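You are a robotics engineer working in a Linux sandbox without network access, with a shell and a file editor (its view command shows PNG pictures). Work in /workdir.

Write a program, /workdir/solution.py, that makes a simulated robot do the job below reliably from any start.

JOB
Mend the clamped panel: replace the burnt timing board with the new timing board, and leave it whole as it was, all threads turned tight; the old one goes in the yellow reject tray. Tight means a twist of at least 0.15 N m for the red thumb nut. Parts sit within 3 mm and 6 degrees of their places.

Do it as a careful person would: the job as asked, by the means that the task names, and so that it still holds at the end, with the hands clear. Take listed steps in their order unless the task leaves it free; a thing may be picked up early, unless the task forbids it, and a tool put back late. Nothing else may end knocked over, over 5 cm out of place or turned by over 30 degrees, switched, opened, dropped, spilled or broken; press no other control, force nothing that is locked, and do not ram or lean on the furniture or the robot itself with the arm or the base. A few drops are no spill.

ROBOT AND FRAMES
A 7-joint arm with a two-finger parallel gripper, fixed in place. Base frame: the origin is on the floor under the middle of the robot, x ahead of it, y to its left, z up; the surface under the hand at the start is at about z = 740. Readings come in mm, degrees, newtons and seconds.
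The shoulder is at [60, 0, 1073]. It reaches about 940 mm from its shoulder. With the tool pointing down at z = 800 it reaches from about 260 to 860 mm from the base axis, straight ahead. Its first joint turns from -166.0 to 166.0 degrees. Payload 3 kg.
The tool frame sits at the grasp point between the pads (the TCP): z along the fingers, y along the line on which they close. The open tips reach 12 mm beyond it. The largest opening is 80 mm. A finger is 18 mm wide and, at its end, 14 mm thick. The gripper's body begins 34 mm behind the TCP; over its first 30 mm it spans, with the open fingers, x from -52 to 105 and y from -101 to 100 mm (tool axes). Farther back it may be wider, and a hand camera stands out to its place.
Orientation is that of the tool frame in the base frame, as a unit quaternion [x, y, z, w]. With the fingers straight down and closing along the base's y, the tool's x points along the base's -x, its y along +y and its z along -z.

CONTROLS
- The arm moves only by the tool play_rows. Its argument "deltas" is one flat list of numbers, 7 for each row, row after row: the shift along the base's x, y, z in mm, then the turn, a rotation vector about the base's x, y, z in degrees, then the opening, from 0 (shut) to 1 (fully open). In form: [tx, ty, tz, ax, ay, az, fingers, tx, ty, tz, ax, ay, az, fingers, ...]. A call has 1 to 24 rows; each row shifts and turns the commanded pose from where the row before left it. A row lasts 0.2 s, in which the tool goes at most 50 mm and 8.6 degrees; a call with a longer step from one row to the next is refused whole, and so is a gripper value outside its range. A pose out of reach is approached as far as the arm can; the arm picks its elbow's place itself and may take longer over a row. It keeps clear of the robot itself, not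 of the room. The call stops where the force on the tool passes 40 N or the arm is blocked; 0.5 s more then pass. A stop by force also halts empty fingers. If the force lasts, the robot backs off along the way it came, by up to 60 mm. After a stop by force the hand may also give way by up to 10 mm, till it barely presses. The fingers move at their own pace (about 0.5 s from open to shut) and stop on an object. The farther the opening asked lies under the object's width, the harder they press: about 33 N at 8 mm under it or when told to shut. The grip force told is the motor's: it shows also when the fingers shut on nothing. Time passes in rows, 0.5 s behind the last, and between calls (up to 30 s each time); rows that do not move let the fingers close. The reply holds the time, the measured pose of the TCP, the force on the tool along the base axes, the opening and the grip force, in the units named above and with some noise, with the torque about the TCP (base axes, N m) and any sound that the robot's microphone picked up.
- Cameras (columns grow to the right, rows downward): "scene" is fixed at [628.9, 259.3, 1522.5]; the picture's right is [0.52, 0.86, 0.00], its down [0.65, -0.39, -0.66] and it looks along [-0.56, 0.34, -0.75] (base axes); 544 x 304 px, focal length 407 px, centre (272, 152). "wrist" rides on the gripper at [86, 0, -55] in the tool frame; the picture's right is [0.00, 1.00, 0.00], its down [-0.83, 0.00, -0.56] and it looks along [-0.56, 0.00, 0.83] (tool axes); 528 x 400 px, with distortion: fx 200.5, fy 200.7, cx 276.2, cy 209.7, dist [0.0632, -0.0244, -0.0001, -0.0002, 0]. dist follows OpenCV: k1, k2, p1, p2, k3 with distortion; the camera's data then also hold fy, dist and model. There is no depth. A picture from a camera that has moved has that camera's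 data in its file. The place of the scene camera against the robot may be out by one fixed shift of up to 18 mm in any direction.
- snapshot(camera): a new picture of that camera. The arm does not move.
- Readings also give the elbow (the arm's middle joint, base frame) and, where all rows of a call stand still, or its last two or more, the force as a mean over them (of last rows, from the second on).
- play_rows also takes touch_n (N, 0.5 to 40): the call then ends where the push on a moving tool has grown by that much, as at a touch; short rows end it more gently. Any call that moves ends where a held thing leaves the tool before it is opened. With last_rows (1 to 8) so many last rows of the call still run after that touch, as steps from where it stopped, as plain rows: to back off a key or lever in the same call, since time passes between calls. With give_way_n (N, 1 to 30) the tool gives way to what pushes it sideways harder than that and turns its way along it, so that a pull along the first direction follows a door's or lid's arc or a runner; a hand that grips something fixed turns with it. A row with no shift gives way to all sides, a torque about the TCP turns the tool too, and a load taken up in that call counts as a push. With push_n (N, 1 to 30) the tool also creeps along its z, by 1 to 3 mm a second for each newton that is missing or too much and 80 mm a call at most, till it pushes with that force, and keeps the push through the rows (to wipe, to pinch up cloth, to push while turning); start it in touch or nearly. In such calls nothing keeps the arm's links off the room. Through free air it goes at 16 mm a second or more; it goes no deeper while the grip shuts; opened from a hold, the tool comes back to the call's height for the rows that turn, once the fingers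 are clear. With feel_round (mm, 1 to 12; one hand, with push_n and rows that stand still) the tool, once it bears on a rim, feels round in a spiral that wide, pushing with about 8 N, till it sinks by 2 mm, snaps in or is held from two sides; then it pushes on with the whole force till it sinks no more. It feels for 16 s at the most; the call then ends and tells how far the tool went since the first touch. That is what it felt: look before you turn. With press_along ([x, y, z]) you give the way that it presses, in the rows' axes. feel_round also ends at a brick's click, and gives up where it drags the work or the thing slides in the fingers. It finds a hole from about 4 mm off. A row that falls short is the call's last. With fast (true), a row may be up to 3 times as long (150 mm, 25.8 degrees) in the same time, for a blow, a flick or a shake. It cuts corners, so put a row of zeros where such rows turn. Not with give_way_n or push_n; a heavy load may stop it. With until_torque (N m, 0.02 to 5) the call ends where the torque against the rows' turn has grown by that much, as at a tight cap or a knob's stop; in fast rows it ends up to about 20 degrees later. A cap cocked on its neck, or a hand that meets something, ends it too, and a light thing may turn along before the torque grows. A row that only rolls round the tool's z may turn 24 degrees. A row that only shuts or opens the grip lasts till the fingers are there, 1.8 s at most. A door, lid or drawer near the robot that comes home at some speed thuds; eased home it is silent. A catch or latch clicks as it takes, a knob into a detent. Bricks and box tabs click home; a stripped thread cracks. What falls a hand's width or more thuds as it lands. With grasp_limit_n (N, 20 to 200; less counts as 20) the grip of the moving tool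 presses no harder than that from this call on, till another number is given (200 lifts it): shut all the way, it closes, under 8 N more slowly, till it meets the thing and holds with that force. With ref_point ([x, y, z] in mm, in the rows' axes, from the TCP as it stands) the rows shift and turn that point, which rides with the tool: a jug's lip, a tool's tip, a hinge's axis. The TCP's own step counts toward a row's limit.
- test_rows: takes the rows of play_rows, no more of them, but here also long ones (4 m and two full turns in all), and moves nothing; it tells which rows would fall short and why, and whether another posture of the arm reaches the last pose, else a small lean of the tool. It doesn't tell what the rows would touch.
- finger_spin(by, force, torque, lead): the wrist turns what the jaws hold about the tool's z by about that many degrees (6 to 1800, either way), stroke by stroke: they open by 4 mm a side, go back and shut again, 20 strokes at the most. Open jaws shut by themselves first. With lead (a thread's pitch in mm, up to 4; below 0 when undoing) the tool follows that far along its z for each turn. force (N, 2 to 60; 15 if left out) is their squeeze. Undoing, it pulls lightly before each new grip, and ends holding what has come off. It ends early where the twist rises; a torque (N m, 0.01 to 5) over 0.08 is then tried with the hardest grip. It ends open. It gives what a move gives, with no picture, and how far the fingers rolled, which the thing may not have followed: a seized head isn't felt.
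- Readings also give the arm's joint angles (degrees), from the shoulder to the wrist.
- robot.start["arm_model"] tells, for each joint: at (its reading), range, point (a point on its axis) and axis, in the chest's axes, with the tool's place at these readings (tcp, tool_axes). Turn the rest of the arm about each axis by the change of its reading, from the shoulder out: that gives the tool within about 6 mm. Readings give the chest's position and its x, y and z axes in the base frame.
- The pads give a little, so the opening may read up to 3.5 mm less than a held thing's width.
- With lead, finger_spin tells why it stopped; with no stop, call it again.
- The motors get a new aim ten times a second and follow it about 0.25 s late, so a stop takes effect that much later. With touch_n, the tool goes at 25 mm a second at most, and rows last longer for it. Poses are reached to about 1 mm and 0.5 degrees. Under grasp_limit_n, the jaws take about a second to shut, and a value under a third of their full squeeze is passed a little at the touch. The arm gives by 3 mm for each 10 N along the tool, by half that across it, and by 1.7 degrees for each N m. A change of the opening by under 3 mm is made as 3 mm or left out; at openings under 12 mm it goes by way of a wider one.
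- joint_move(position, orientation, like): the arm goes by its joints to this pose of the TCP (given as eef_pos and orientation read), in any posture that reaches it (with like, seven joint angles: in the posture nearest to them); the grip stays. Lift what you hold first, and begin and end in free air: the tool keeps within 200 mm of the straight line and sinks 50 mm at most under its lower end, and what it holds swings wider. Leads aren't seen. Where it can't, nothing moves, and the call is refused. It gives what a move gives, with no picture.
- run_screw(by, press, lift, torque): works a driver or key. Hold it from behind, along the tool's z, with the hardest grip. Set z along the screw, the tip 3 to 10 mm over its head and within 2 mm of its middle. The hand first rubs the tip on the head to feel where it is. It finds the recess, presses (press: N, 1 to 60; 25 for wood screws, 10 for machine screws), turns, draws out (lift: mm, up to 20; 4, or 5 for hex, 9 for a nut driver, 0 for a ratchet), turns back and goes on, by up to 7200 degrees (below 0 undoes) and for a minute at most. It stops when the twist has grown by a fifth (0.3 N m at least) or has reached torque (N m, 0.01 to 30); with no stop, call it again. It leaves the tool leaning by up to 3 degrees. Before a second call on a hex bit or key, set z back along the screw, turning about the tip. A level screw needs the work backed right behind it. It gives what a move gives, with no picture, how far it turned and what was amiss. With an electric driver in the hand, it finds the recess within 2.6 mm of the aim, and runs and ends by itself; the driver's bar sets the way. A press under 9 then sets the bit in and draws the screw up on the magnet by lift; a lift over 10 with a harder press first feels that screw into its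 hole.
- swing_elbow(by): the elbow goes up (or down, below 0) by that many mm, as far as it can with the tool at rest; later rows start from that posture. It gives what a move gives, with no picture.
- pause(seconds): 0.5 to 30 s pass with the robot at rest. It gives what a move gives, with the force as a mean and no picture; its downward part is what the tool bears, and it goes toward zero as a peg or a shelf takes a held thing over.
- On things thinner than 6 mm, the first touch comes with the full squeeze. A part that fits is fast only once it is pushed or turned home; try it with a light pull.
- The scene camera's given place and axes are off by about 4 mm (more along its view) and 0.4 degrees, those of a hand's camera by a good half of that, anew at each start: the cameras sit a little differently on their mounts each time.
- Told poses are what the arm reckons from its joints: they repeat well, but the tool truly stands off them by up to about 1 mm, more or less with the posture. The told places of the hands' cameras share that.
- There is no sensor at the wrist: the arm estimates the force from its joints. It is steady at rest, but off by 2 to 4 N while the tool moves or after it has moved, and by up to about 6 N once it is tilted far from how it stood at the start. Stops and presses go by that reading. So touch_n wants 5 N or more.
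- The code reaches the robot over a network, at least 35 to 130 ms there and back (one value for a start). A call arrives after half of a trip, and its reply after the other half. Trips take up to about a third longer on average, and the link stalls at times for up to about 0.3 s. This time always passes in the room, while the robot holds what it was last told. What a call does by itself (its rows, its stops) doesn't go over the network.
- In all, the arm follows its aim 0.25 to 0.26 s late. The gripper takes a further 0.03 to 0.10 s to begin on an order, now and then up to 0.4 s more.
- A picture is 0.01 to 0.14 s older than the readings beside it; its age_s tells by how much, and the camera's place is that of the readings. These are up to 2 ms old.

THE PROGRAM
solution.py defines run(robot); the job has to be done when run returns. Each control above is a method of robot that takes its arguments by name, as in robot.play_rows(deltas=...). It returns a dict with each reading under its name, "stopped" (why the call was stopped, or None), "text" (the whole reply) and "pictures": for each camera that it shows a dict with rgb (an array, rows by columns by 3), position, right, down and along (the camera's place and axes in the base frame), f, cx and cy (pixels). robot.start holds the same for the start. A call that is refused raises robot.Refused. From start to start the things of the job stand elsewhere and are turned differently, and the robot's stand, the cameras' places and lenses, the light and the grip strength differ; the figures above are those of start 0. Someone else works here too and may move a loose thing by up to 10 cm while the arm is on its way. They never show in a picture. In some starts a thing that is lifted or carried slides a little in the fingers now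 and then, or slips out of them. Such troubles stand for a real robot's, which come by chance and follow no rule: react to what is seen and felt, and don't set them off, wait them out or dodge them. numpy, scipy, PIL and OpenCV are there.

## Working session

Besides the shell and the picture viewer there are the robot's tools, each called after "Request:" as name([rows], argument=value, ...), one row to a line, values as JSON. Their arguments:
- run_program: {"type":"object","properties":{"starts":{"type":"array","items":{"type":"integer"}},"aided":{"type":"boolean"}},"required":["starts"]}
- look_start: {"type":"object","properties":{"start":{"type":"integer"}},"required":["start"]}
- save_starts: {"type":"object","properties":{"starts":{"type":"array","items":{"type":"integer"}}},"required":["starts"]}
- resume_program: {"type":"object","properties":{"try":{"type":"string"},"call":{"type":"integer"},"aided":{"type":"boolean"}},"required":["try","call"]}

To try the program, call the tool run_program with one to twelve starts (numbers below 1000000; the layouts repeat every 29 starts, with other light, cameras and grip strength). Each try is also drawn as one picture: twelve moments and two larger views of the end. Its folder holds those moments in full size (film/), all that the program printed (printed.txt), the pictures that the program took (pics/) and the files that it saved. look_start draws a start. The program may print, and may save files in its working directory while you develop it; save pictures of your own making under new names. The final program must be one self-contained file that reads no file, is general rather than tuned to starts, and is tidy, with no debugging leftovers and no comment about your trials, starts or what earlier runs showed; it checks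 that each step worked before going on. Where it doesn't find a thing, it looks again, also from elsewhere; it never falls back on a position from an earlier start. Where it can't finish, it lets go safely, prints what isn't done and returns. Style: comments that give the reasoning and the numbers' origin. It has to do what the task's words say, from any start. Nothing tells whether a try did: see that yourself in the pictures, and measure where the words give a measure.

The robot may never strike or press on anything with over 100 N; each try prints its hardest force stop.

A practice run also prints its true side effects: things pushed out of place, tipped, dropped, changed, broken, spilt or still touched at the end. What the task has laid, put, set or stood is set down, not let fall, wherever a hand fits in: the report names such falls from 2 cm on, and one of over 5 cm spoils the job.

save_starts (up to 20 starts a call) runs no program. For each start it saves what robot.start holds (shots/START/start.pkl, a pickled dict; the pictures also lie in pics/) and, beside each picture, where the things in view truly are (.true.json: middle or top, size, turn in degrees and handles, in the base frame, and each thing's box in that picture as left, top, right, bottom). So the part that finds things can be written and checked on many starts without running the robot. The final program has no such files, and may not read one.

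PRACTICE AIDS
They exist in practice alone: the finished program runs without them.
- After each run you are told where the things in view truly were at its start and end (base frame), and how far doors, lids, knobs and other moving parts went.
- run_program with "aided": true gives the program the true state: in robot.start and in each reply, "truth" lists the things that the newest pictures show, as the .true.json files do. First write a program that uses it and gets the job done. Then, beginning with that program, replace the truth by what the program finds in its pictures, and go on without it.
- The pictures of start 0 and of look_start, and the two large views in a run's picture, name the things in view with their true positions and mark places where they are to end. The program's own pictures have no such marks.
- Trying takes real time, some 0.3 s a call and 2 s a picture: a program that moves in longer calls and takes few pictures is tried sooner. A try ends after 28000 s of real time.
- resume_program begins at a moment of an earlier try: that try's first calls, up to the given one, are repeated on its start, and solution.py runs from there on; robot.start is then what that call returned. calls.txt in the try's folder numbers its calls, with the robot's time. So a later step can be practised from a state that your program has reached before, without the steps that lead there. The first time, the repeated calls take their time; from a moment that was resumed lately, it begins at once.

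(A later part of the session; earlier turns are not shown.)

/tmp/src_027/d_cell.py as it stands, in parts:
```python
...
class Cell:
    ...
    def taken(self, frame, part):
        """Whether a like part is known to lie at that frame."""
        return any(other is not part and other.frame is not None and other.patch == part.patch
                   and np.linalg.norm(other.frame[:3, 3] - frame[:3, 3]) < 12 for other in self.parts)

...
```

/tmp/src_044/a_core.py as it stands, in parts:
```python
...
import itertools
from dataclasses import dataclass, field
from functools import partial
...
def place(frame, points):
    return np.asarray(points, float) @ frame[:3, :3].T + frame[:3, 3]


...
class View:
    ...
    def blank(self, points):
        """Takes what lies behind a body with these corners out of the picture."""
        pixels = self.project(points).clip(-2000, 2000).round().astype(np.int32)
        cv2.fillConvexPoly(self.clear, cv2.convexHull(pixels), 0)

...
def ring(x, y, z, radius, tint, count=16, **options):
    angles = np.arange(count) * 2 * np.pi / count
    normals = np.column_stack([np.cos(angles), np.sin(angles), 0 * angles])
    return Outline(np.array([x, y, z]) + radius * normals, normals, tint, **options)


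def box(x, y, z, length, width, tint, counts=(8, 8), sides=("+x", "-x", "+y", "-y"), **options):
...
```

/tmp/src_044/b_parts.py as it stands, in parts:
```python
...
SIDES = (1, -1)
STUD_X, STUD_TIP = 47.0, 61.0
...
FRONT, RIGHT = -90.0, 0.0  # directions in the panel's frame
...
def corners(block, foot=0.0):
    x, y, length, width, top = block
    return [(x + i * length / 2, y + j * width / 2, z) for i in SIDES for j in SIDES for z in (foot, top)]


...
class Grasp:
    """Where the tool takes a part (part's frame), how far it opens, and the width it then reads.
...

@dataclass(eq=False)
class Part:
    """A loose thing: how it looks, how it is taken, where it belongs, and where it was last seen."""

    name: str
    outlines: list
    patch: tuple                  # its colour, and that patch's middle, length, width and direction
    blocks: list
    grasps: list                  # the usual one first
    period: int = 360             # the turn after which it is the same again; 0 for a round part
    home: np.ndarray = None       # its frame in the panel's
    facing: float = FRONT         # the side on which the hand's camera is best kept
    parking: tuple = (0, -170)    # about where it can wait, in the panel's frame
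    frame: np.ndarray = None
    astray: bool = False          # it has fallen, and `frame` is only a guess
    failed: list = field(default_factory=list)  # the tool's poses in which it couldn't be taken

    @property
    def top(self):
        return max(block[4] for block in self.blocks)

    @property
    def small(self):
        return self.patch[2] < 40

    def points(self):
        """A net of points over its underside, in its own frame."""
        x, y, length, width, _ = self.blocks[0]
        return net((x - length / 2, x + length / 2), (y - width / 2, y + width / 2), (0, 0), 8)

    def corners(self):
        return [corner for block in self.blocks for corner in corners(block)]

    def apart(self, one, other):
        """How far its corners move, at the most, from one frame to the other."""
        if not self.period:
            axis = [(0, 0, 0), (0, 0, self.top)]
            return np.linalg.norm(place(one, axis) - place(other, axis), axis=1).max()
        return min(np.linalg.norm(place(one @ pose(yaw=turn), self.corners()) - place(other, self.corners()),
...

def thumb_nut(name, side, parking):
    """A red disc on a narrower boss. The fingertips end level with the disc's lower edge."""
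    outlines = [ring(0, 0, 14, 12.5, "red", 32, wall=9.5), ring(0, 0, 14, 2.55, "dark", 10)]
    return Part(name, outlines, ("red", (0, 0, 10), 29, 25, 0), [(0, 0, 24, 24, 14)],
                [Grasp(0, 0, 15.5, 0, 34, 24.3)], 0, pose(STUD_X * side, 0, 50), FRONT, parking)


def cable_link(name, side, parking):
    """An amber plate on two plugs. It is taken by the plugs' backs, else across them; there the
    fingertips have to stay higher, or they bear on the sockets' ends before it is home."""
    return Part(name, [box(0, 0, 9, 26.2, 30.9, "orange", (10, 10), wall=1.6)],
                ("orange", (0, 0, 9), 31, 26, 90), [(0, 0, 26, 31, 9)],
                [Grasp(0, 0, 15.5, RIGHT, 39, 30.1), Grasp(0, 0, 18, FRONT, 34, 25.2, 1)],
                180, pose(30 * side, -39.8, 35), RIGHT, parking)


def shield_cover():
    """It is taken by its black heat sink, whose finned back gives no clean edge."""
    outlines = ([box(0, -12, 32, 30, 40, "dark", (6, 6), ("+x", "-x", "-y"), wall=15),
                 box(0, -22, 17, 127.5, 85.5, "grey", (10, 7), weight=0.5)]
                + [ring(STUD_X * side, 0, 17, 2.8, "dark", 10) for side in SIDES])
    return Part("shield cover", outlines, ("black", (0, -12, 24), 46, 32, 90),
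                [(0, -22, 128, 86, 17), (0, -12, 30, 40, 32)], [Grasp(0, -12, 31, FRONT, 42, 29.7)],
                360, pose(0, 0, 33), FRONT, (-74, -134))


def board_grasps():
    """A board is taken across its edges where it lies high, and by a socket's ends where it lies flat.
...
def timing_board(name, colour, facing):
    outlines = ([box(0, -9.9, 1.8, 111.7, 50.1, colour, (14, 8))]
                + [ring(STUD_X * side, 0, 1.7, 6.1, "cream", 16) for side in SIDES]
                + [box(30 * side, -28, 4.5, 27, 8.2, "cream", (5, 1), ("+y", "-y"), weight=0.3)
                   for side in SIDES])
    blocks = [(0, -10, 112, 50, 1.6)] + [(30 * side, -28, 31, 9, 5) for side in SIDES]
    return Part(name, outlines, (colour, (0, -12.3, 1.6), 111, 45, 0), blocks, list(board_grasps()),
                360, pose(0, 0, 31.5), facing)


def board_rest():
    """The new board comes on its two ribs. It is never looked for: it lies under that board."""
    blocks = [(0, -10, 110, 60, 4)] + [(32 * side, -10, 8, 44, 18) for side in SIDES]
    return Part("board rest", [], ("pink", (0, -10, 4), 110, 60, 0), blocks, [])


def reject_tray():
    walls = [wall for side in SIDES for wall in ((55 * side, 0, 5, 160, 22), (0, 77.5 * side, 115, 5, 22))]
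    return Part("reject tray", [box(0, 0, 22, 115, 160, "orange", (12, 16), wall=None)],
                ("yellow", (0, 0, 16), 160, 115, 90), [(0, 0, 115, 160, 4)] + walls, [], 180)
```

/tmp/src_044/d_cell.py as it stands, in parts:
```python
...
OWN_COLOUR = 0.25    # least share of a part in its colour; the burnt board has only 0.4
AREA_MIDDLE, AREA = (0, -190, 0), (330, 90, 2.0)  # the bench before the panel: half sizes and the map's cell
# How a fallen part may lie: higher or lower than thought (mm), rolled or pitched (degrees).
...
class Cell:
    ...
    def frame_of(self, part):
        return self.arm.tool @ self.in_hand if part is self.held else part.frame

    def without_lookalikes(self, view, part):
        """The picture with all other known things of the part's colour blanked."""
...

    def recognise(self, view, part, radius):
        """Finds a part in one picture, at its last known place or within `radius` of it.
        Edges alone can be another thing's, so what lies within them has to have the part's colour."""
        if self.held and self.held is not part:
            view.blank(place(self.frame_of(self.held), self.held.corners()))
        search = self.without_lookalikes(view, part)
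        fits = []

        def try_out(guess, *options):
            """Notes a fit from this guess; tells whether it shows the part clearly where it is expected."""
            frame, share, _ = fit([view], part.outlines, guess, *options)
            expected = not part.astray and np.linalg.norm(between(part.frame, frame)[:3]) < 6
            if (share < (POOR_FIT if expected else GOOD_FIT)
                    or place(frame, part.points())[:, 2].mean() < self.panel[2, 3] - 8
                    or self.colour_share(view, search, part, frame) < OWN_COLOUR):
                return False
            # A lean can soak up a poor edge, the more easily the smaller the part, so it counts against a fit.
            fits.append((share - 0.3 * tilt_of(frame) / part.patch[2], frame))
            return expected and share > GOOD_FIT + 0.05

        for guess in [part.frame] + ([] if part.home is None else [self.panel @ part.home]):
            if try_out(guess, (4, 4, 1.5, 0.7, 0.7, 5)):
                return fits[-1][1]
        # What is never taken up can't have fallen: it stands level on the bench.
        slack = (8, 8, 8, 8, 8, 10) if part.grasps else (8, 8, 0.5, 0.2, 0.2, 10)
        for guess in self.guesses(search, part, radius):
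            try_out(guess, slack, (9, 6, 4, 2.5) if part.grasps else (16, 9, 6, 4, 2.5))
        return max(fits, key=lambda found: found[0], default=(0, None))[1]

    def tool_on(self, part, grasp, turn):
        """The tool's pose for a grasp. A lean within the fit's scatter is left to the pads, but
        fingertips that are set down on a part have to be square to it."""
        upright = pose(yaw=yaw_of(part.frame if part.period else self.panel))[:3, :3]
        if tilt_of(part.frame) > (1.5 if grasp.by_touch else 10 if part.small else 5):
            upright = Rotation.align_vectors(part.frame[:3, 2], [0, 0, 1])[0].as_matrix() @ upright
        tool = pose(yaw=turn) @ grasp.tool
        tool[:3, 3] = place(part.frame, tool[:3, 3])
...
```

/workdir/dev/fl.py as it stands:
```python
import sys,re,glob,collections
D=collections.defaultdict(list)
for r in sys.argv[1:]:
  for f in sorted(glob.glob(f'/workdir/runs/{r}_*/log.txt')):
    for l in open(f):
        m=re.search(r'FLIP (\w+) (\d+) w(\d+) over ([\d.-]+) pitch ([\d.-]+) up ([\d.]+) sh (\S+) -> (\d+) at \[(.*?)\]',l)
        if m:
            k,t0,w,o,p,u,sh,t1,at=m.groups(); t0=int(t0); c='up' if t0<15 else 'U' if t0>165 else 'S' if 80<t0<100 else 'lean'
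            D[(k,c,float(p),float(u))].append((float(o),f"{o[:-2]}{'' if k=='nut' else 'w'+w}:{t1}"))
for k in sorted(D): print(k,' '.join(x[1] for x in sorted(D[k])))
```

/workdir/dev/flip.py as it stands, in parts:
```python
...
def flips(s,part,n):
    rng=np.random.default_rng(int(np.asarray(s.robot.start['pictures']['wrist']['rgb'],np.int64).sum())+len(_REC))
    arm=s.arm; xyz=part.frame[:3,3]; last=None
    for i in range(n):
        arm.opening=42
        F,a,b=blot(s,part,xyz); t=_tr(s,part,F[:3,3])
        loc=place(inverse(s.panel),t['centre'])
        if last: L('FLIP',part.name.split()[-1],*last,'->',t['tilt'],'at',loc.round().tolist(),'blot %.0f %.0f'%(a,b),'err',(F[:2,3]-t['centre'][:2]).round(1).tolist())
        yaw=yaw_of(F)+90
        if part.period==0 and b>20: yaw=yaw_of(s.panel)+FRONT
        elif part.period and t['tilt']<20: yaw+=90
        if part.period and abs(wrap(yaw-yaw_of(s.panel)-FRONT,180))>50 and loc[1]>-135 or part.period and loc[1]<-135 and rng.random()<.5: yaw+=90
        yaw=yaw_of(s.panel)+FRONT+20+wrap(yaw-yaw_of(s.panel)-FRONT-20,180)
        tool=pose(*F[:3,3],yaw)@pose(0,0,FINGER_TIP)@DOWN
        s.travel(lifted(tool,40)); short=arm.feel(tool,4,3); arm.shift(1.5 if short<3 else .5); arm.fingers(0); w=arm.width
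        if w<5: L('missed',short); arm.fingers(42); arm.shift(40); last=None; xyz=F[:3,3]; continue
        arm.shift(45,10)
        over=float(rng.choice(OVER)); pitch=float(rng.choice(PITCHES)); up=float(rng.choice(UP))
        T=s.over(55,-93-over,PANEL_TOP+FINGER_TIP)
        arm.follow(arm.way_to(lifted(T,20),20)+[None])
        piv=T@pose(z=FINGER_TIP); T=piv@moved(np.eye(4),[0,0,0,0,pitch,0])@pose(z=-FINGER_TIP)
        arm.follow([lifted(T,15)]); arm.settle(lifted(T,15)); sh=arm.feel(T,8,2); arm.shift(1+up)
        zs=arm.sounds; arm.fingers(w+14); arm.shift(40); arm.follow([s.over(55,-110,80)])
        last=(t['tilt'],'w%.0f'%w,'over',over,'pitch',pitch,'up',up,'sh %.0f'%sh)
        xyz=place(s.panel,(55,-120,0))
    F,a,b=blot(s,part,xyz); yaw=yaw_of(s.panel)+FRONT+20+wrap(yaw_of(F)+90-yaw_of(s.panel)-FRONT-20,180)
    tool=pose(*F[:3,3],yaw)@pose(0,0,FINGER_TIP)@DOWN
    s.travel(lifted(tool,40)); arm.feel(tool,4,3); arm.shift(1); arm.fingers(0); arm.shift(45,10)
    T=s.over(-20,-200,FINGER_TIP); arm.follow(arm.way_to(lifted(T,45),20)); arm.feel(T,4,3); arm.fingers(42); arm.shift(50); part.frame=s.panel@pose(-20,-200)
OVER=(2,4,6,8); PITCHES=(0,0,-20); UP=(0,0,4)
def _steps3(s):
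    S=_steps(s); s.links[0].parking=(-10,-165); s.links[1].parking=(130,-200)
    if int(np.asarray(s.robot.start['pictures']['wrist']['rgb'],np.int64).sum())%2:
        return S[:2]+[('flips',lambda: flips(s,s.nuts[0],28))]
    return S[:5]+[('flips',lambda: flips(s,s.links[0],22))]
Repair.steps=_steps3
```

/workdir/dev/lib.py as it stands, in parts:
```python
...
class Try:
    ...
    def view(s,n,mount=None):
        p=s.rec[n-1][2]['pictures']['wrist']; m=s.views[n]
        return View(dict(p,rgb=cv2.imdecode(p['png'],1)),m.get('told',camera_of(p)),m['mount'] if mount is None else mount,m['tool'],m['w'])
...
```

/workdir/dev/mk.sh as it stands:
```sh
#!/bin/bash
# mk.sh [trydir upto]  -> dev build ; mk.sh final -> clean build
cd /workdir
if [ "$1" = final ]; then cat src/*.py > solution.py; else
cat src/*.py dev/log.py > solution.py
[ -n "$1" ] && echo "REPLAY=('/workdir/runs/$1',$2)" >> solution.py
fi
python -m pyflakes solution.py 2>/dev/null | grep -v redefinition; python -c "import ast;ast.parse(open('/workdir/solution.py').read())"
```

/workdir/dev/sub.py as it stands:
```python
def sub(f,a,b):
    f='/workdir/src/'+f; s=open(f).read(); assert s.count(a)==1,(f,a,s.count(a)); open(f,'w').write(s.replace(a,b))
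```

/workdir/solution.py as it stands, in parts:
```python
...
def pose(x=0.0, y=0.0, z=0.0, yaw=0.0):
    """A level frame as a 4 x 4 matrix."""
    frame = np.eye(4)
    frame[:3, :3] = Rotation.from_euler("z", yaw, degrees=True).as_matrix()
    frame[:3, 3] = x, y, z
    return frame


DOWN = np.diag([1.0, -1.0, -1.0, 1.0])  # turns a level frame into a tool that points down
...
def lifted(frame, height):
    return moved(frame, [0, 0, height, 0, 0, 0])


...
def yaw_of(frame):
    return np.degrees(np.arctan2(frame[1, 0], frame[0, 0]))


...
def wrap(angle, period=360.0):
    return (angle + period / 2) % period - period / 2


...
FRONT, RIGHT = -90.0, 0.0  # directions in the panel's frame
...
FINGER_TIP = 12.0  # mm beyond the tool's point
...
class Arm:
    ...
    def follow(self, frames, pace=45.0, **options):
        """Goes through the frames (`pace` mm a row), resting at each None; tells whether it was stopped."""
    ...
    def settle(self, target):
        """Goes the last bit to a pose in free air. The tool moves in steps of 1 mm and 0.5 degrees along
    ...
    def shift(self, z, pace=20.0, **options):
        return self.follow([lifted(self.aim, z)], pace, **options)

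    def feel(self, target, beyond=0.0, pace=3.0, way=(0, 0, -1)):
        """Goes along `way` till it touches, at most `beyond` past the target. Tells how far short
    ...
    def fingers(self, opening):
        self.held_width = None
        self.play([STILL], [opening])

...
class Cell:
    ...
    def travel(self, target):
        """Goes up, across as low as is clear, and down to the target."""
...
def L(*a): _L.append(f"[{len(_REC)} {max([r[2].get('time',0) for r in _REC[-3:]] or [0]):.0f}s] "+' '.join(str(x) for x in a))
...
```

```bash
cd /workdir && grep -h "FLIP link\|missed" runs/045_start17[46]/log.txt | sed 's/^\[[^]]*\] //; s/FLIP link//; s/\.0//g' | cut -c1-110
```

```text
missed 16.421006190722665
missed 16.22100619072262
missed 16.421006190722665
missed 16.421006190722665
missed 16.321006190722642
 0 w30 over 8 pitch -20 up 0 sh -2 -> 48 at [55, -104, 13] blot 37 22 err [0.5, -1.3]
 48 w31 over 2 pitch 0 up 0 sh -0 -> 51 at [58, -97, 21] blot 40 21 err [0.2, -1.2]
 51 w30 over 2 pitch 0 up 0 sh 2 -> 180 at [54, -121, 4] blot 24 18 err [0.2, -0.4]
 180 w30 over 8 pitch 0 up 4 sh -0 -> 131 at [55, -104, 13] blot 36 20 err [1, 3.3]
 131 w30 over 2 pitch 0 up 0 sh -0 -> 131 at [55, -104, 13] blot 36 20 err [1, 3.1]
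 131 w30 over 4 pitch -20 up 0 sh 9 -> 126 at [54, -97, 21] blot 36 19 err [1, 3.8]
 126 w30 over 2 pitch -20 up 0 sh 0 -> 117 at [55, -96, 22] blot 37 16 err [1, 3.3]
 117 w31 over 8 pitch 0 up 4 sh -8 -> 131 at [54, -104, 13] blot 36 20 err [1.2, 3.6]
 131 w30 over 2 pitch -20 up 4 sh 9 -> 0 at [54, -118, 4] blot 32 26 err [1, 0.6]
 0 w30 over 2 pitch 0 up 0 sh 1 -> 28 at [52, -107, 10] blot 36 26 err [0.8, -0.5]
 28 w30 over 6 pitch 0 up 0 sh -0 -> 39 at [55, -105, 12] blot 37 24 err [0.7, -0.4]
 39 w31 over 6 pitch 0 up 0 sh -0 -> 180 at [52, -133, 4] blot 25 18 err [0.7, -0]
 180 w30 over 2 pitch -20 up 4 sh -1 -> 152 at [56, -107, 10] blot 32 24 err [1, 1.8]
 152 w30 over 8 pitch -20 up 0 sh -8 -> 130 at [54, -104, 13] blot 36 20 err [1.7, 3.6]
 130 w30 over 8 pitch -20 up 4 sh 1 -> 90 at [54, -111, 13] blot 36 4 err [1, 2.8]
 90 w31 over 8 pitch 0 up 0 sh -0 -> 0 at [53, -125, 4] blot 32 26 err [1, -0]
 0 w30 over 4 pitch -20 up 0 sh -2 -> 30 at [55, -107, 9] blot 36 26 err [-0.2, 0.8]
 30 w30 over 4 pitch 0 up 4 sh 0 -> 180 at [52, -133, 3] blot 25 17 err [-0.1, 0.2]
 180 w30 over 4 pitch 0 up 0 sh 1 -> 157 at [59, -110, 8] blot 27 25 err [2, 0.6]
 157 w30 over 2 pitch -20 up 0 sh -2 -> 152 at [54, -108, 9] blot 31 24 err [1.8, 1.8]
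 152 w30 over 6 pitch 0 up 4 sh -0 -> 0 at [55, -129, 3] blot 31 26 err [0.9, 0.7]
 0 w30 over 2 pitch -20 up 0 sh -1 -> 28 at [57, -107, 9] blot 35 26 err [-0.4, 0.5]
 28 w30 over 4 pitch -20 up 4 sh -2 -> 39 at [54, -105, 11] blot 36 23 err [-0.5, 0.3]
 39 w30 over 8 pitch 0 up 0 sh 0 -> 180 at [55, -135, 3] blot 24 17 err [0.3, 0.6]
 180 w25 over 4 pitch 0 up 4 sh 7 -> 130 at [55, -103, 14] blot 28 9 err [-0.4, 1]
 130 w26 over 8 pitch 0 up 0 sh -8 -> 132 at [56, -104, 13] blot 28 10 err [0.2, 0.2]
 132 w26 over 2 pitch 0 up 0 sh 0 -> 132 at [55, -103, 14] blot 28 10 err [-0.3, -0.2]
 132 w26 over 6 pitch -20 up 4 sh -2 -> 136 at [55, -104, 13] blot 28 10 err [-0.2, -0.4]
 136 w25 over 4 pitch 0 up 4 sh 0 -> 0 at [53, -135, 3] blot 31 26 err [0.4, 1]
 0 w25 over 6 pitch 0 up 0 sh 0 -> 3 at [104, -14, 51] blot 4 0 err [-15.7, -58.9]
 3 w25 over 6 pitch 0 up 4 sh 0 -> 4 at [104, -15, 51] blot 0 0 err [-50.7, -57.2]
 4 w25 over 8 pitch 0 up 0 sh 6 -> 45 at [55, -104, 13] blot 32 26 err [-0.2, -0.7]
 45 w25 over 8 pitch 0 up 0 sh -8 -> 49 at [54, -102, 14] blot 32 24 err [-0.4, -0.3]
 49 w26 over 6 pitch 0 up 0 sh -0 -> 54 at [57, -101, 14] blot 32 22 err [-0.6, -0.5]
 54 w25 over 6 pitch 0 up 0 sh 2 -> 55 at [54, -101, 14] blot 33 22 err [-0.1, -0.5]
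 55 w25 over 4 pitch 0 up 4 sh 2 -> 51 at [55, -101, 14] blot 32 23 err [-0.6, -0.5]
 51 w25 over 2 pitch 0 up 0 sh 0 -> 30 at [57, -90, 19] blot 32 31 err [0.5, 0.1]
```

```bash
cd /workdir && python - <<'E'
s=open('dev/flip.py').read()
s=s.replace("OVER=(2,4,6,8); PITCHES=(0,0,-20); UP=(0,0,4)","OVER=(4,7,10); PITCHES=(0,-28); UP=(8,15)")
s=s.replace("""    if int(np.asarray(s.robot.start['pictures']['wrist']['rgb'],np.int64).sum())%2:
        return S[:2]+[('flips',lambda: flips(s,s.nuts[0],28))]
    return S[:5]+[('flips',lambda: flips(s,s.links[0],22))]""","""    return S[:5]+[('flips',lambda: flips(s,s.links[0],40))]""")
s=s.replace("arm.follow([lifted(T,15)]); arm.settle(lifted(T,15)); sh=arm.feel(T,8,2); arm.shift(1+up)","arm.follow([lifted(T,20)]); arm.settle(lifted(T,up)); sh=0")
s=s.replace("s.travel(lifted(tool,40)); short=arm.feel(tool,4,3); arm.shift(1.5 if short<3 else .5)","s.travel(lifted(tool,40)); short=arm.feel(lifted(tool,2.5),0,3); arm.shift(.5*(short>1.5))")
s=s.replace("if w<5: L('missed',short); arm.fingers(42); arm.shift(40); last=None; xyz=F[:3,3]; continue","if w<5: L('missed',short); arm.fingers(42); arm.shift(40); last=None; xyz=F[:3,3]; miss=not miss; continue")
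s=s.replace("        tool=pose(*F[:3,3],yaw)@pose(0,0,FINGER_TIP)@DOWN\n        s.travel(lifted(tool,40)); short","        if miss: yaw=yaw_of(s.panel)+FRONT+20+wrap(yaw+90-yaw_of(s.panel)-FRONT-20,180)\n        tool=pose(*F[:3,3],yaw)@pose(0,0,FINGER_TIP)@DOWN\n        s.travel(lifted(tool,40)); short")
s=s.replace("last=None\n    for i","last=None; miss=False\n    for i").replace("        arm.shift(45,10)\n        over","        arm.shift(45,10); miss=False\n        over")
open('dev/flip.py','w').write(s)
E
dev/mk.sh; cat dev/flip.py >> solution.py; python -m pyflakes solution.py | grep -v redef
```

```text
python3.13: No module named pyflakes
```

Request:
run_program(starts=[174,176,177,178,181], aided=true)

```text
start 174: the program ran to its end; ended at 1150 s after 775 calls; force stops 0; side effects: tc tray was pushed out of place; tc link is still touched; picture: runs/046_start174/film.png
truly, at the start (base frame, mm): new timing board middle [318.0, 466.0, 761.0], turned -12.0 degrees; shield cover middle [80.0, 591.0, 789.0], turned 0.0 degrees; red thumb nut middle [33.0, 613.0, 797.0], turned 0.0 degrees; red thumb nut middle [127.0, 613.0, 797.0], turned 0.0 degrees; yellow reject tray top [320.0, 633.0, 744.0], turned -180.0 degrees; clear lens middle [-182.0, 668.0, 755.0], turned -180.0 degrees; clear lens middle [-138.0, 668.0, 755.0], turned -180.0 degrees; clear lens middle [-226.0, 668.0, 755.0], turned -180.0 degrees
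truly, at the end (base frame, mm): new timing board middle [328.0, 466.0, 761.0], turned -4.0 degrees; shield cover middle [7.0, 454.0, 755.0], turned 1.0 degrees; amber cable link middle [50.0, 573.0, 780.0], turned 0.0 degrees; amber cable link middle [82.0, 412.0, 942.0], turned 11.0 degrees; red thumb nut middle [-19.0, 387.0, 747.0], turned -40.0 degrees; red thumb nut middle [40.0, 387.0, 747.0], turned -33.0 degrees; burnt timing board middle [80.0, 603.0, 775.0], turned 0.0 degrees; yellow reject tray top [176.0, 429.0, 744.0], turned -177.0 degrees; yellow reject tray middle [176.0, 429.0, 751.0], turned 3.0 degrees; board rest middle [318.0, 466.0, 749.0], turned -12.0 degrees; clear lens middle [-138.0, 668.0, 755.0], turned -180.0 degrees; clear lens middle [-182.0, 668.0, 755.0], turned -180.0 degrees; clear lens middle [-138.0, 713.0, 755.0], turned -180.0 degrees; clear lens middle [-226.0, 668.0, 755.0], turned -180.0 degrees; clear lens middle [-182.0, 713.0, 755.0], turned -180.0 degrees
truly, parts that move: small brown carton left bottom flap turns from 90 (shut) to 0 (open) degrees: 0 at the start, 0 to 0 on the way, 0 at the end; small brown carton left wall turns from 90 (shut) to 0 (open) degrees: 2 at the start, 2 to 2 on the way, 2 at the end; small brown carton left top flap turns from 90 (shut) to 0 (open) degrees: 0 at the start, 0 to 0 on the way, 0 at the end; small brown carton front bottom flap turns from 90 (shut) to 0 (open) degrees: 0 at the start, 0 to 0 on the way, 0 at the end; small brown carton front top flap turns from 90 (shut) to 0 (open) degrees: 0 at the start, 0 to 0 on the way, 0 at the end
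end

start 176: the program ran to its end; ended at 1025 s after 774 calls; force stops 4, the hardest at 40 N; side effects: none; picture: runs/046_start176/film.png
truly, at the start (base frame, mm): new timing board middle [647.0, 212.0, 761.0], turned -13.0 degrees; shield cover middle [546.0, 503.0, 789.0], turned -45.0 degrees; amber cable link middle [511.0, 511.0, 780.0], turned -45.0 degrees; amber cable link middle [554.0, 469.0, 780.0], turned -45.0 degrees; red thumb nut middle [528.0, 552.0, 797.0], turned -45.0 degrees; red thumb nut middle [594.0, 485.0, 797.0], turned -45.0 degrees; yellow reject tray top [745.0, 363.0, 744.0], turned 135.0 degrees; board rest middle [647.0, 212.0, 749.0], turned -13.0 degrees; small brown carton left bottom flap middle [759.0, 80.0, 748.0], turned to 0.0 degrees (shut 90.0, open 0.0); small brown carton front bottom flap middle [781.0, 52.0, 742.0], turned to 0.0 degrees (shut 90.0, open 0.0)
truly, at the end (base frame, mm): new timing board middle [647.0, 212.0, 761.0], turned -13.0 degrees; shield cover middle [396.0, 460.0, 755.0], turned -45.0 degrees; amber cable link middle [511.0, 511.0, 780.0], turned -45.0 degrees; amber cable link middle [512.0, 397.0, 744.0], turned 47.0 degrees; red thumb nut middle [330.0, 430.0, 747.0], turned -84.0 degrees; red thumb nut middle [372.0, 388.0, 747.0], turned -90.0 degrees; burnt timing board middle [554.0, 511.0, 775.0], turned -45.0 degrees; yellow reject tray top [745.0, 363.0, 744.0], turned 135.0 degrees; board rest middle [647.0, 212.0, 749.0], turned -13.0 degrees; clear lens middle [445.0, 711.0, 755.0], turned 135.0 degrees; yellow reject tray middle [745.0, 363.0, 751.0], turned -45.0 degrees; clear lens middle [414.0, 742.0, 755.0], turned 135.0 degrees; clear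 lens middle [477.0, 743.0, 755.0], turned 135.0 degrees; clear lens middle [383.0, 774.0, 755.0], turned 135.0 degrees; clear lens middle [446.0, 774.0, 755.0], turned 135.0 degrees
truly, parts that move: small brown carton left bottom flap turns from 90 (shut) to 0 (open) degrees: 0 at the start, 0 to 0 on the way, 0 at the end; small brown carton front bottom flap turns from 90 (shut) to 0 (open) degrees: 0 at the start, 0 to 0 on the way, 0 at the end; small brown carton left wall turns from 90 (shut) to 0 (open) degrees: 2 at the start, 2 to 2 on the way, 2 at the end; small brown carton left top flap turns from 90 (shut) to 0 (open) degrees: 0 at the start, 0 to 0 on the way, 0 at the end; small brown carton front top flap turns from 90 (shut) to 0 (open) degrees: 0 at the start, 0 to 0 on the way, 0 at the end
end

start 177: the program ran to its end; ended at 1150 s after 797 calls; force stops 0; side effects: tc link is still touched; picture: runs/046_start177/film.png
truly, at the start (base frame, mm): new timing board middle [364.0, 433.0, 761.0], turned 0.0 degrees; shield cover middle [180.0, 591.0, 789.0], turned 0.0 degrees; red thumb nut middle [133.0, 613.0, 797.0], turned 0.0 degrees; red thumb nut middle [227.0, 613.0, 797.0], turned 0.0 degrees; yellow reject tray top [420.0, 633.0, 744.0], turned -180.0 degrees; board rest middle [364.0, 433.0, 749.0], turned 0.0 degrees; yellow reject tray middle [420.0, 633.0, 751.0], turned 0.0 degrees; small brown carton left bottom flap middle [630.0, 443.0, 748.0], turned to 0.0 degrees (shut 90.0, open 0.0); small brown carton left wall middle [630.0, 523.0, 748.0], turned to 2.0 degrees (shut 90.0, open 0.0); small brown carton front bottom flap middle [665.0, 439.0, 742.0], turned to 0.0 degrees (shut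 90.0, open 0.0); small brown carton left top flap middle [630.0, 603.0, 748.0], turned to 0.0 degrees (shut 90.0, open 0.0); small brown carton middle [665.0, 523.0, 742.0], turned 0.0 degrees
truly, at the end (base frame, mm): new timing board middle [364.0, 433.0, 761.0], turned 0.0 degrees; shield cover middle [107.0, 454.0, 755.0], turned 0.0 degrees; amber cable link middle [150.0, 573.0, 780.0], turned 0.0 degrees; amber cable link middle [129.0, 413.0, 930.0], turned -180.0 degrees; red thumb nut middle [82.0, 385.0, 747.0], turned -22.0 degrees; red thumb nut middle [142.0, 386.0, 747.0], turned -9.0 degrees; burnt timing board middle [180.0, 603.0, 775.0], turned 0.0 degrees; yellow reject tray top [422.0, 632.0, 744.0], turned -179.0 degrees; board rest middle [364.0, 433.0, 749.0], turned 0.0 degrees; clear lens middle [-38.0, 668.0, 755.0], turned -180.0 degrees; yellow reject tray middle [422.0, 632.0, 751.0], turned 1.0 degrees; clear lens middle [-82.0, 668.0, 755.0], turned -180.0 degrees; clear lens middle [-38.0, 713.0, 755.0], turned -180.0 degrees; clear lens middle [-126.0, 668.0, 755.0], turned -180.0 degrees; clear lens middle [-82.0, 713.0, 755.0], turned -180.0 degrees
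truly, parts that move: small brown carton left bottom flap turns from 90 (shut) to 0 (open) degrees: 0 at the start, 0 to 0 on the way, 0 at the end; small brown carton left wall turns from 90 (shut) to 0 (open) degrees: 2 at the start, 2 to 2 on the way, 2 at the end; small brown carton front bottom flap turns from 90 (shut) to 0 (open) degrees: 0 at the start, 0 to 0 on the way, 0 at the end; small brown carton left top flap turns from 90 (shut) to 0 (open) degrees: 0 at the start, 0 to 0 on the way, 0 at the end; small brown carton front top flap turns from 90 (shut) to 0 (open) degrees: 0 at the start, 0 to 0 on the way, 0 at the end
end

start 178: the program ran to its end; ended at 1303 s after 848 calls; force stops 4, the hardest at 40 N; side effects: tc tray was pushed out of place; tc link is still touched; picture: runs/046_start178/film.png
truly, at the start (base frame, mm): new timing board middle [175.0, 417.0, 761.0], turned -18.0 degrees; shield cover middle [30.0, 591.0, 789.0], turned 0.0 degrees; amber cable link middle [0.0, 573.0, 780.0], turned 0.0 degrees; amber cable link middle [60.0, 573.0, 780.0], turned 0.0 degrees; red thumb nut middle [-17.0, 613.0, 797.0], turned 0.0 degrees; red thumb nut middle [77.0, 613.0, 797.0], turned 0.0 degrees; yellow reject tray top [270.0, 633.0, 744.0], turned 180.0 degrees; board rest middle [175.0, 417.0, 749.0], turned -18.0 degrees; small brown carton left bottom flap middle [480.0, 443.0, 748.0], turned to 0.0 degrees (shut 90.0, open 0.0); small brown carton front bottom flap middle [515.0, 439.0, 742.0], turned to 0.0 degrees (shut 90.0, open 0.0); yellow reject tray middle [270.0, 633.0, 751.0], turned 0.0 degrees; small brown carton left wall middle [480.0, 523.0, 748.0], turned to 2.0 degrees (shut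 90.0, open 0.0)
truly, at the end (base frame, mm): new timing board middle [175.0, 417.0, 761.0], turned -18.0 degrees; shield cover middle [-43.0, 454.0, 755.0], turned 0.0 degrees; amber cable link middle [0.0, 573.0, 780.0], turned 0.0 degrees; amber cable link middle [31.0, 413.0, 943.0], turned 4.0 degrees; red thumb nut middle [-69.0, 386.0, 747.0], turned -39.0 degrees; red thumb nut middle [-9.0, 387.0, 747.0], turned -41.0 degrees; burnt timing board middle [30.0, 603.0, 775.0], turned 0.0 degrees; yellow reject tray top [239.0, 591.0, 744.0], turned -173.0 degrees; board rest middle [175.0, 417.0, 749.0], turned -18.0 degrees; yellow reject tray middle [239.0, 591.0, 751.0], turned 7.0 degrees; clear lens middle [-188.0, 668.0, 755.0], turned 180.0 degrees; clear lens middle [-232.0, 668.0, 755.0], turned 180.0 degrees; clear lens middle [-188.0, 713.0, 755.0], turned 180.0 degrees; clear lens middle [-276.0, 668.0, 755.0], turned 180.0 degrees; clear lens middle [-232.0, 713.0, 755.0], turned 180.0 degrees
truly, parts that move: small brown carton left bottom flap turns from 90 (shut) to 0 (open) degrees: 0 at the start, 0 to 0 on the way, 0 at the end; small brown carton front bottom flap turns from 90 (shut) to 0 (open) degrees: 0 at the start, 0 to 0 on the way, 0 at the end; small brown carton left wall turns from 90 (shut) to 0 (open) degrees: 2 at the start, 2 to 2 on the way, 2 at the end; small brown carton left top flap turns from 90 (shut) to 0 (open) degrees: 0 at the start, 0 to 0 on the way, 0 at the end; small brown carton front top flap turns from 90 (shut) to 0 (open) degrees: 0 at the start, 0 to 0 on the way, 0 at the end
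end

start 181: the program ran to its end; ended at 1106 s after 728 calls; force stops 0; side effects: tc link is still touched; picture: runs/046_start181/film.png
truly, at the start (base frame, mm): new timing board middle [271.0, 522.0, 761.0], turned 31.0 degrees; shield cover middle [30.0, 641.0, 789.0], turned 0.0 degrees; amber cable link middle [0.0, 623.0, 780.0], turned 0.0 degrees; amber cable link middle [60.0, 623.0, 780.0], turned 0.0 degrees; red thumb nut middle [-17.0, 663.0, 797.0], turned 0.0 degrees; red thumb nut middle [77.0, 663.0, 797.0], turned 0.0 degrees; yellow reject tray top [270.0, 683.0, 744.0], turned 180.0 degrees
truly, at the end (base frame, mm): new timing board middle [271.0, 522.0, 761.0], turned 31.0 degrees; shield cover middle [-43.0, 505.0, 755.0], turned 1.0 degrees; amber cable link middle [0.0, 623.0, 780.0], turned 0.0 degrees; amber cable link middle [-6.0, 461.0, 929.0], turned 179.0 degrees; red thumb nut middle [-71.0, 437.0, 747.0], turned -44.0 degrees; red thumb nut middle [-11.0, 438.0, 747.0], turned -41.0 degrees; burnt timing board middle [30.0, 653.0, 775.0], turned 0.0 degrees; yellow reject tray top [270.0, 684.0, 744.0], turned 180.0 degrees; board rest middle [271.0, 522.0, 749.0], turned 31.0 degrees; clear lens middle [-188.0, 718.0, 755.0], turned 180.0 degrees; yellow reject tray middle [270.0, 684.0, 751.0], turned 0.0 degrees; clear lens middle [-232.0, 718.0, 755.0], turned 180.0 degrees; clear lens middle [-188.0, 763.0, 755.0], turned 180.0 degrees; clear lens middle [-276.0, 718.0, 755.0], turned 180.0 degrees; clear lens middle [-232.0, 763.0, 755.0], turned 180.0 degrees; push rivet middle [-188.0, 808.0, 751.0], turned 180.0 degrees
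truly, parts that move: small brown carton left bottom flap turns from 90 (shut) to 0 (open) degrees: 0 at the start, 0 to 0 on the way, 0 at the end; small brown carton left wall turns from 90 (shut) to 0 (open) degrees: 2 at the start, 2 to 2 on the way, 2 at the end; small brown carton left top flap turns from 90 (shut) to 0 (open) degrees: 0 at the start, 0 to 0 on the way, 0 at the end; small brown carton front bottom flap turns from 90 (shut) to 0 (open) degrees: 0 at the start, 0 to 0 on the way, 0 at the end; small brown carton front top flap turns from 90 (shut) to 0 (open) degrees: 0 at the start, 0 to 0 on the way, 0 at the end
end
```

```bash
cd /workdir && sed -i "s/c='up' if t0<15 else 'U' if t0>165 else 'S' if 80<t0<100 else 'lean'/c='up' if t0<15 else 'U' if t0>165 else 'S' if 80<t0<100 else 'leanU' if t0>90 else 'lean'/" dev/fl.py; python dev/fl.py 046; grep -h missed runs/046_*/log.txt | wc -l
```

```text
('link', 'S', -28.0, 8.0) 4w6:84 4w7:85 4w7:90 7w30:0 7w6:84 7w7:87 7w7:87 10w6:84 10w6:89 10w7:89 10w7:90
('link', 'S', -28.0, 15.0) 4w6:84 4w7:86 4w7:86 7w6:84 7w6:88 7w7:84 10w6:84 10w6:89 10w7:0 10w7:85 10w7:86
('link', 'S', 0.0, 8.0) 4w6:84 4w7:88 7w30:0 7w5:85 7w6:84 7w7:85 10w6:84 10w6:84 10w6:90 10w7:90
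('link', 'S', 0.0, 15.0) 4w5:0 4w6:90 7w5:87 7w6:84 7w7:88 7w8:90 10w31:0 10w6:84 10w7:86 10w7:86
('link', 'U', -28.0, 8.0) 4w15:173 4w18:173 4w20:171 4w24:171 4w30:0 4w30:0 4w30:0 4w30:0 4w30:0 7w11:0 7w16:173 7w25:173 7w7:179 10w25:174 10w25:177 10w30:90
('link', 'U', -28.0, 15.0) 4w25:0 4w25:173 4w25:177 4w30:0 4w30:0 7w11:176 7w25:175 10w13:176 10w30:0 10w30:155 10w9:178
('link', 'U', 0.0, 8.0) 4w10:177 4w10:91 4w25:134 4w25:175 4w30:153 7w25:131 7w25:173 7w25:178 7w30:0 7w30:0 7w30:130 10w17:173 10w19:171 10w25:175 10w30:130 10w30:131 10w30:90
('link', 'U', 0.0, 15.0) 4w14:174 4w30:0 7w18:172 7w30:0 7w30:0 7w30:0 7w30:0 10w10:176 10w13:175 10w30:0 10w30:0 10w30:0
('link', 'lean', 0.0, 8.0) 10w30:180
('link', 'leanU', -28.0, 8.0) 4w30:107 4w30:131 7w30:0 10w30:130
('link', 'leanU', -28.0, 15.0) 7w30:0 7w30:0 7w30:90 10w26:109 10w30:153
('link', 'leanU', 0.0, 8.0) 4w30:0 4w30:0 4w30:135 7w30:135
('link', 'leanU', 0.0, 15.0) 4w25:134 4w26:0 4w26:0 7w30:155 10w30:133
('link', 'up', -28.0, 8.0) 4w30:180 4w30:180 4w30:180 7w25:180 7w30:180 7w30:180 7w30:180 7w5:0 7w6:90 10w30:180 10w30:180 10w5:0
('link', 'up', -28.0, 15.0) 4w10:90 4w30:180 4w30:180 7w30:180 7w30:180 7w30:180 10w30:180 10w30:180 10w30:180 10w9:0
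('link', 'up', 0.0, 8.0) 4w30:180 7w30:180 10w30:180 10w30:180 10w30:180 10w30:180
('link', 'up', 0.0, 15.0) 4w25:180 4w30:159 4w30:180 7w25:180 7w30:180 7w30:180 7w30:180 10w25:180 10w25:180 10w30:19 10w8:0
42
```

```bash
cd /workdir && python - <<'E'
exec(open('dev/sub.py').read())
sub('b_parts.py','''@dataclass(eq=False)
class Part:
    """A loose thing: how it looks, how it is taken, where it belongs, and where it was last seen."""

    name: str
    outlines: list
    patch: tuple                  # its colour, and that patch's middle, length, width and direction
    blocks: list
    grasps: list                  # the usual one first
    period: int = 360             # the turn after which it is the same again; 0 for a round part
    home: np.ndarray = None       # its frame in the panel's
    facing: float = FRONT         # the side on which the hand's camera is best kept
    parking: tuple = (0, -170)    # about where it can wait, in the panel's frame
    frame: np.ndarray = None
    astray: bool = False          # it has fallen, and `frame` is only a guess
    failed: list = field(default_factory=list)  # the tool's poses in which it couldn't be taken

''','''@dataclass
class Shape:
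    """A thing as it lies one way up: how it looks, and how it is taken."""

    outlines: list
    patch: tuple         # its colour, and that patch's middle, length, width and direction
    blocks: list
    grasps: list         # the usual one first
    period: int = 360    # the turn after which it is the same again; 0 for a round part
    topple: tuple = ()   # of a wrong way up: how far beyond an edge and over it it is let go, to turn over

''')
sub('b_parts.py','''def thumb_nut(name, side, parking):
    """A red disc on a narrower boss. The fingertips end level with the disc's lower edge."""
    outlines = [ring(0, 0, 14, 12.5, "red", 32, wall=9.5), ring(0, 0, 14, 2.55, "dark", 10)]
    return Part(name, outlines, ("red", (0, 0, 10), 29, 25, 0), [(0, 0, 24, 24, 14)],
                [Grasp(0, 0, 15.5, 0, 34, 24.3)], 0, pose(STUD_X * side, 0, 50), FRONT, parking)
''','''class Part:
    """A loose thing: where it belongs and where it was last seen. All else is told by its present shape."""

    def __init__(self, name, shapes, home=None, facing=FRONT, parking=(0, -170)):
        self.name = name
        self.shapes, self.shape = shapes, shapes[0]  # the right way up first
        self.home = home        # its frame in the panel's
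        self.facing = facing    # the side on which the hand's camera is best kept
        self.parking = parking  # about where it can wait, in the panel's frame
        self.frame = None
        self.astray = False     # it has fallen, and `frame` is only a guess
        self.failed = []        # the tool's poses in which it couldn't be taken

    def __getattr__(self, name):
        return getattr(self.shape, name)


def thumb_nut(name, side, parking):
    """A red disc on a narrower boss. The fingertips end level with the disc's lower edge."""
    hole, blocks = ring(0, 0, 14, 2.55, "dark", 10), [(0, 0, 24, 24, 14)]
    upright = Shape([ring(0, 0, 14, 12.5, "red", 32, wall=9.5), hole], ("red", (0, 0, 10), 29, 25, 0),
                    blocks, [Grasp(0, 0, 15.5, 0, 34, 24.3)], 0)
    on_top = Shape([ring(0, 0, 9.5, 12.5, "red", 32, wall=9.5), hole], ("red", (0, 0, 6), 29, 25, 0),
                   blocks, [Grasp(0, 0, 14, 0, 34, 24.3)], 0, (7, 1))
    on_rim = Shape([box(0, 2.2, 16, 24.6, 9.5, "red", (0, 8), ("+x", "-x"), wall=8),
                    box(0, 0, 24.3, 10, 14, "red", (7, 0), ("+y",), wall=24.3),
                    box(0, 0, 19, 7, 14, "red", (5, 0), ("-y",), wall=14)], ("red", (0, 0, 12), 25, 18, 0),
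                   [(0, 0, 24, 14, 24.5)], [Grasp(0, 0, 17, yaw, 34, 24.3) for yaw in (-90, 90)], 360, (3, 1))
    return Part(name, [upright, on_top, on_rim], pose(STUD_X * side, 0, 50), FRONT, parking)
''')
sub('b_parts.py','''    return Part(name, [box(0, 0, 9, 26.2, 30.9, "orange", (10, 10), wall=1.6)],
                ("orange", (0, 0, 9), 31, 26, 90), [(0, 0, 26, 31, 9)],
                [Grasp(0, 0, 15.5, RIGHT, 39, 30.1), Grasp(0, 0, 18, FRONT, 34, 25.2, 1)],
                180, pose(30 * side, -39.8, 35), RIGHT, parking)
''','''    blocks = [(0, 0, 26, 31, 9)]
    upright = Shape([box(0, 0, 9, 26.2, 30.9, "orange", (10, 10), wall=1.6)], ("orange", (0, 0, 9), 31, 26, 90),
                    blocks, [Grasp(0, 0, 15.5, RIGHT, 39, 30.1), Grasp(0, 0, 18, FRONT, 34, 25.2, 1)], 180)
    plugs = [box(0, 12.5 * side, 9, 26, 6, tint, (6, 0), (edge,), wall=7.4)
             for side, edges in zip(SIDES, (("-y", "+y"), ("+y", "-y")))
             for edge, tint in zip(edges, ("not orange", "dark"))]
    on_top = Shape([box(0, 0, 1.6, 26.2, 14, "orange", (0, 8), ("+x", "-x"), wall=1.6)] + plugs,
                   ("orange", (0, 0, 3), 26, 18, 0), blocks, [Grasp(0, 0, 14, RIGHT, 39, 30.1)], 180, (7, 15))
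    return Part(name, [upright, on_top], pose(30 * side, -39.8, 35), RIGHT, parking)
''')
sub('b_parts.py','''    return Part("shield cover", outlines, ("black", (0, -12, 24), 46, 32, 90),
                [(0, -22, 128, 86, 17), (0, -12, 30, 40, 32)], [Grasp(0, -12, 31, FRONT, 42, 29.7)],
                360, pose(0, 0, 33), FRONT, (-74, -134))
''','''    shape = Shape(outlines, ("black", (0, -12, 24), 46, 32, 90), [(0, -22, 128, 86, 17), (0, -12, 30, 40, 32)],
                  [Grasp(0, -12, 31, FRONT, 42, 29.7)])
    return Part("shield cover", [shape], pose(0, 0, 33), FRONT, (-74, -134))
''')
sub('b_parts.py','''    return Part(name, outlines, (colour, (0, -12.3, 1.6), 111, 45, 0), blocks, list(board_grasps()),
                360, pose(0, 0, 31.5), facing)
''','''    shape = Shape(outlines, (colour, (0, -12.3, 1.6), 111, 45, 0), blocks, list(board_grasps()))
    return Part(name, [shape], pose(0, 0, 31.5), facing)
''')
sub('b_parts.py','''Part("board rest", [], ("pink", (0, -10, 4), 110, 60, 0), blocks, [])''','''Part("board rest", [Shape([], ("pink", (0, -10, 4), 110, 60, 0), blocks, [])])''')
sub('b_parts.py','''    return Part("reject tray", [box(0, 0, 22, 115, 160, "orange", (12, 16), wall=None)],
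                ("yellow", (0, 0, 16), 160, 115, 90), [(0, 0, 115, 160, 4)] + walls, [], 180)''','''    return Part("reject tray", [Shape([box(0, 0, 22, 115, 160, "orange", (12, 16), wall=None)],
                                      ("yellow", (0, 0, 16), 160, 115, 90), [(0, 0, 115, 160, 4)] + walls, [], 180)])''')
sub('a_core.py','from dataclasses import dataclass, field','from dataclasses import dataclass')
sub('d_cell.py','''    def recognise(self, view, part, radius):
        """Finds a part in one picture, at its last known place or within `radius` of it.
        Edges alone can be another thing's, so what lies within them has to have the part's colour."""
        if self.held and self.held is not part:
            view.blank(place(self.frame_of(self.held), self.held.corners()))
        search = self.without_lookalikes(view, part)
''','''    def matches(self, view, part, radius):
        """Scores and frames of a part's shape in one picture, at its last known place or within `radius`
        of it. Edges alone can be another thing's, so what lies within them has to have the part's colour."""
        search = self.without_lookalikes(view, part)
''')
sub('d_cell.py','''                return fits[-1][1]
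''','''                return fits[-1:]
''')
sub('d_cell.py','''        return max(fits, key=lambda found: found[0], default=(0, None))[1]
''','''        return fits

    def recognise(self, view, part, radius):
        """A part's frame in one picture, or None. One that has fallen may lie any way up."""
        if self.held and self.held is not part:
            view.blank(place(self.frame_of(self.held), self.held.corners()))
        found = [(0, part.shape, None)]
        for shape in part.shapes if part.astray else [part.shape]:
            part.shape = shape
            found += [(score - WRONG_WAY_UP * bool(shape.topple), shape, frame)
                      for score, frame in self.matches(view, part, radius)]
        _, part.shape, frame = max(found, key=lambda match: match[0])
        return frame
''')
sub('d_cell.py','''AREA_MIDDLE, AREA =''','''WRONG_WAY_UP = 0.05  # by how much a part has to fit better on its top or rim, since most land upright
AREA_MIDDLE, AREA =''')
E
cat dev/f9.py | head -40
```

```text
__name__='x'
exec(open('/workdir/dev/fallen.py').read())
import re,collections; __name__='__main__'
# normal 'located' views, searched from a displaced prior; and the discover views
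jobs=[]
for d in sorted(glob.glob('/workdir/runs/028_*/log.txt')):
    name=d.split('/')[-2]; t=Try(name)
    L=[(int(m[1]),m[2]) for m in re.finditer(r'\[(\d+) \d+s\] located (.*?) \[',open(d).read())]
    disc=[n for n,V in t.views.items() if V['parts']['shield cover'] is not None and V['parts']['burnt timing board'] is not None and V['parts']['reject tray'] is None]
    L+=[(disc[0],'new timing board'),(disc[-1],'reject tray')]
    for n,part in L:
        V=t.views[n]; T=[x for x in t.truth(n) or [] if key(part) in x['name'] and 'centre' in x and ('tray' not in part or x['size'][2]>15)]
        if T: jobs.append(dict(run=name,n=n,part=part,pic=t.rec[n-1][2]['pictures']['wrist'],V=V,T=T,disc=n in disc))
def two(s):
    rng=np.random.default_rng(s['n']); c=cell_of(s['V']); p=[p for p in c.parts if p.name==s['part']][0]
    if s['disc']: p.frame=c.panel@pose(170,-80,18*(p is c.new_board)); x=s['T'][0]
    else:
        x=min(s['T'],key=lambda x:np.linalg.norm(p.frame[:3,3]-x['centre'])); p.frame=p.frame@pose(*rng.uniform(-45,45,2),0,rng.uniform(-20,20))
    F=c.recognise(view_of(s),p,280 if s['disc'] else 120)
    if F is None: return None
    return np.linalg.norm(place(F,(p.blocks[0][0],p.blocks[0][1],p.top/2))-x['centre']),tilt_of(F)-x['tilt'],wrap(yaw_of(F)-x['yaw'],p.period) if p.period else 0
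from multiprocessing import Pool
R=Pool(2).map(two,jobs); G=collections.defaultdict(list)
for s,r in zip(jobs,R):
    k=s['part'].split()[-1]+('/'+s['part'][:3] if 'board' in s['part'] else '')+(' disc' if s['disc'] else '')
    if r is None or r[0]>4 or abs(r[1])>8 or abs(r[2])>4: print(s['run'],s['n'],k,r and np.round(r,1))
    else: G[k].append(r)
for k,v in G.items(): print(k,len(v),'median',np.median(np.abs(v),0),'max',np.max(np.abs(v),0))
```

```bash
cd /workdir && sed -n 1,22p dev/fallen.py | cut -c1-260; nproc
```

```text
exec(open('/workdir/dev/lib.py').read())
import re,os,time
def key(n): return {'nut':'red thumb nut','link':'amber cable link','cover':'shield cover'}.get(n.split()[-1],n)
def gather(runs):
    S=[]
    for run in runs:
      for d in sorted(glob.glob(f'/workdir/runs/{run}_*/log.txt')):
        name=d.split('/')[-2]; t=Try(name); held=None; start=None
        for line in open(d):
            m=re.match(r'\[(\d+) \d+s\] holds (.*?) g (\d)',line)
            if m: held=m[2]
            m=re.match(r'\[(\d+) \d+s\] >>> While trying to (\w+).*slipped out',line)
            if m and held: start=int(m[1])
            m=re.match(r'\[(\d+) \d+s\] (located|>>> Stopped)',line)
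            if m and start:
                for i,n in enumerate(t.between(start+1,int(m[1]))[:3]):
                    V=t.views[n]; T=[x for x in t.truth(n) or [] if key(held) in x['name'] and 'centre' in x]
                    if not T or V['parts'][held] is None: continue
                    x=min(T,key=lambda x:np.linalg.norm(V['parts'][held][:3,3]-x['centre']))
                    S.append(dict(run=name,n=n,i=i,part=held,pic=t.rec[n-1][2]['pictures']['wrist'],V=V,true=x))
                start=None
    return S
2
```

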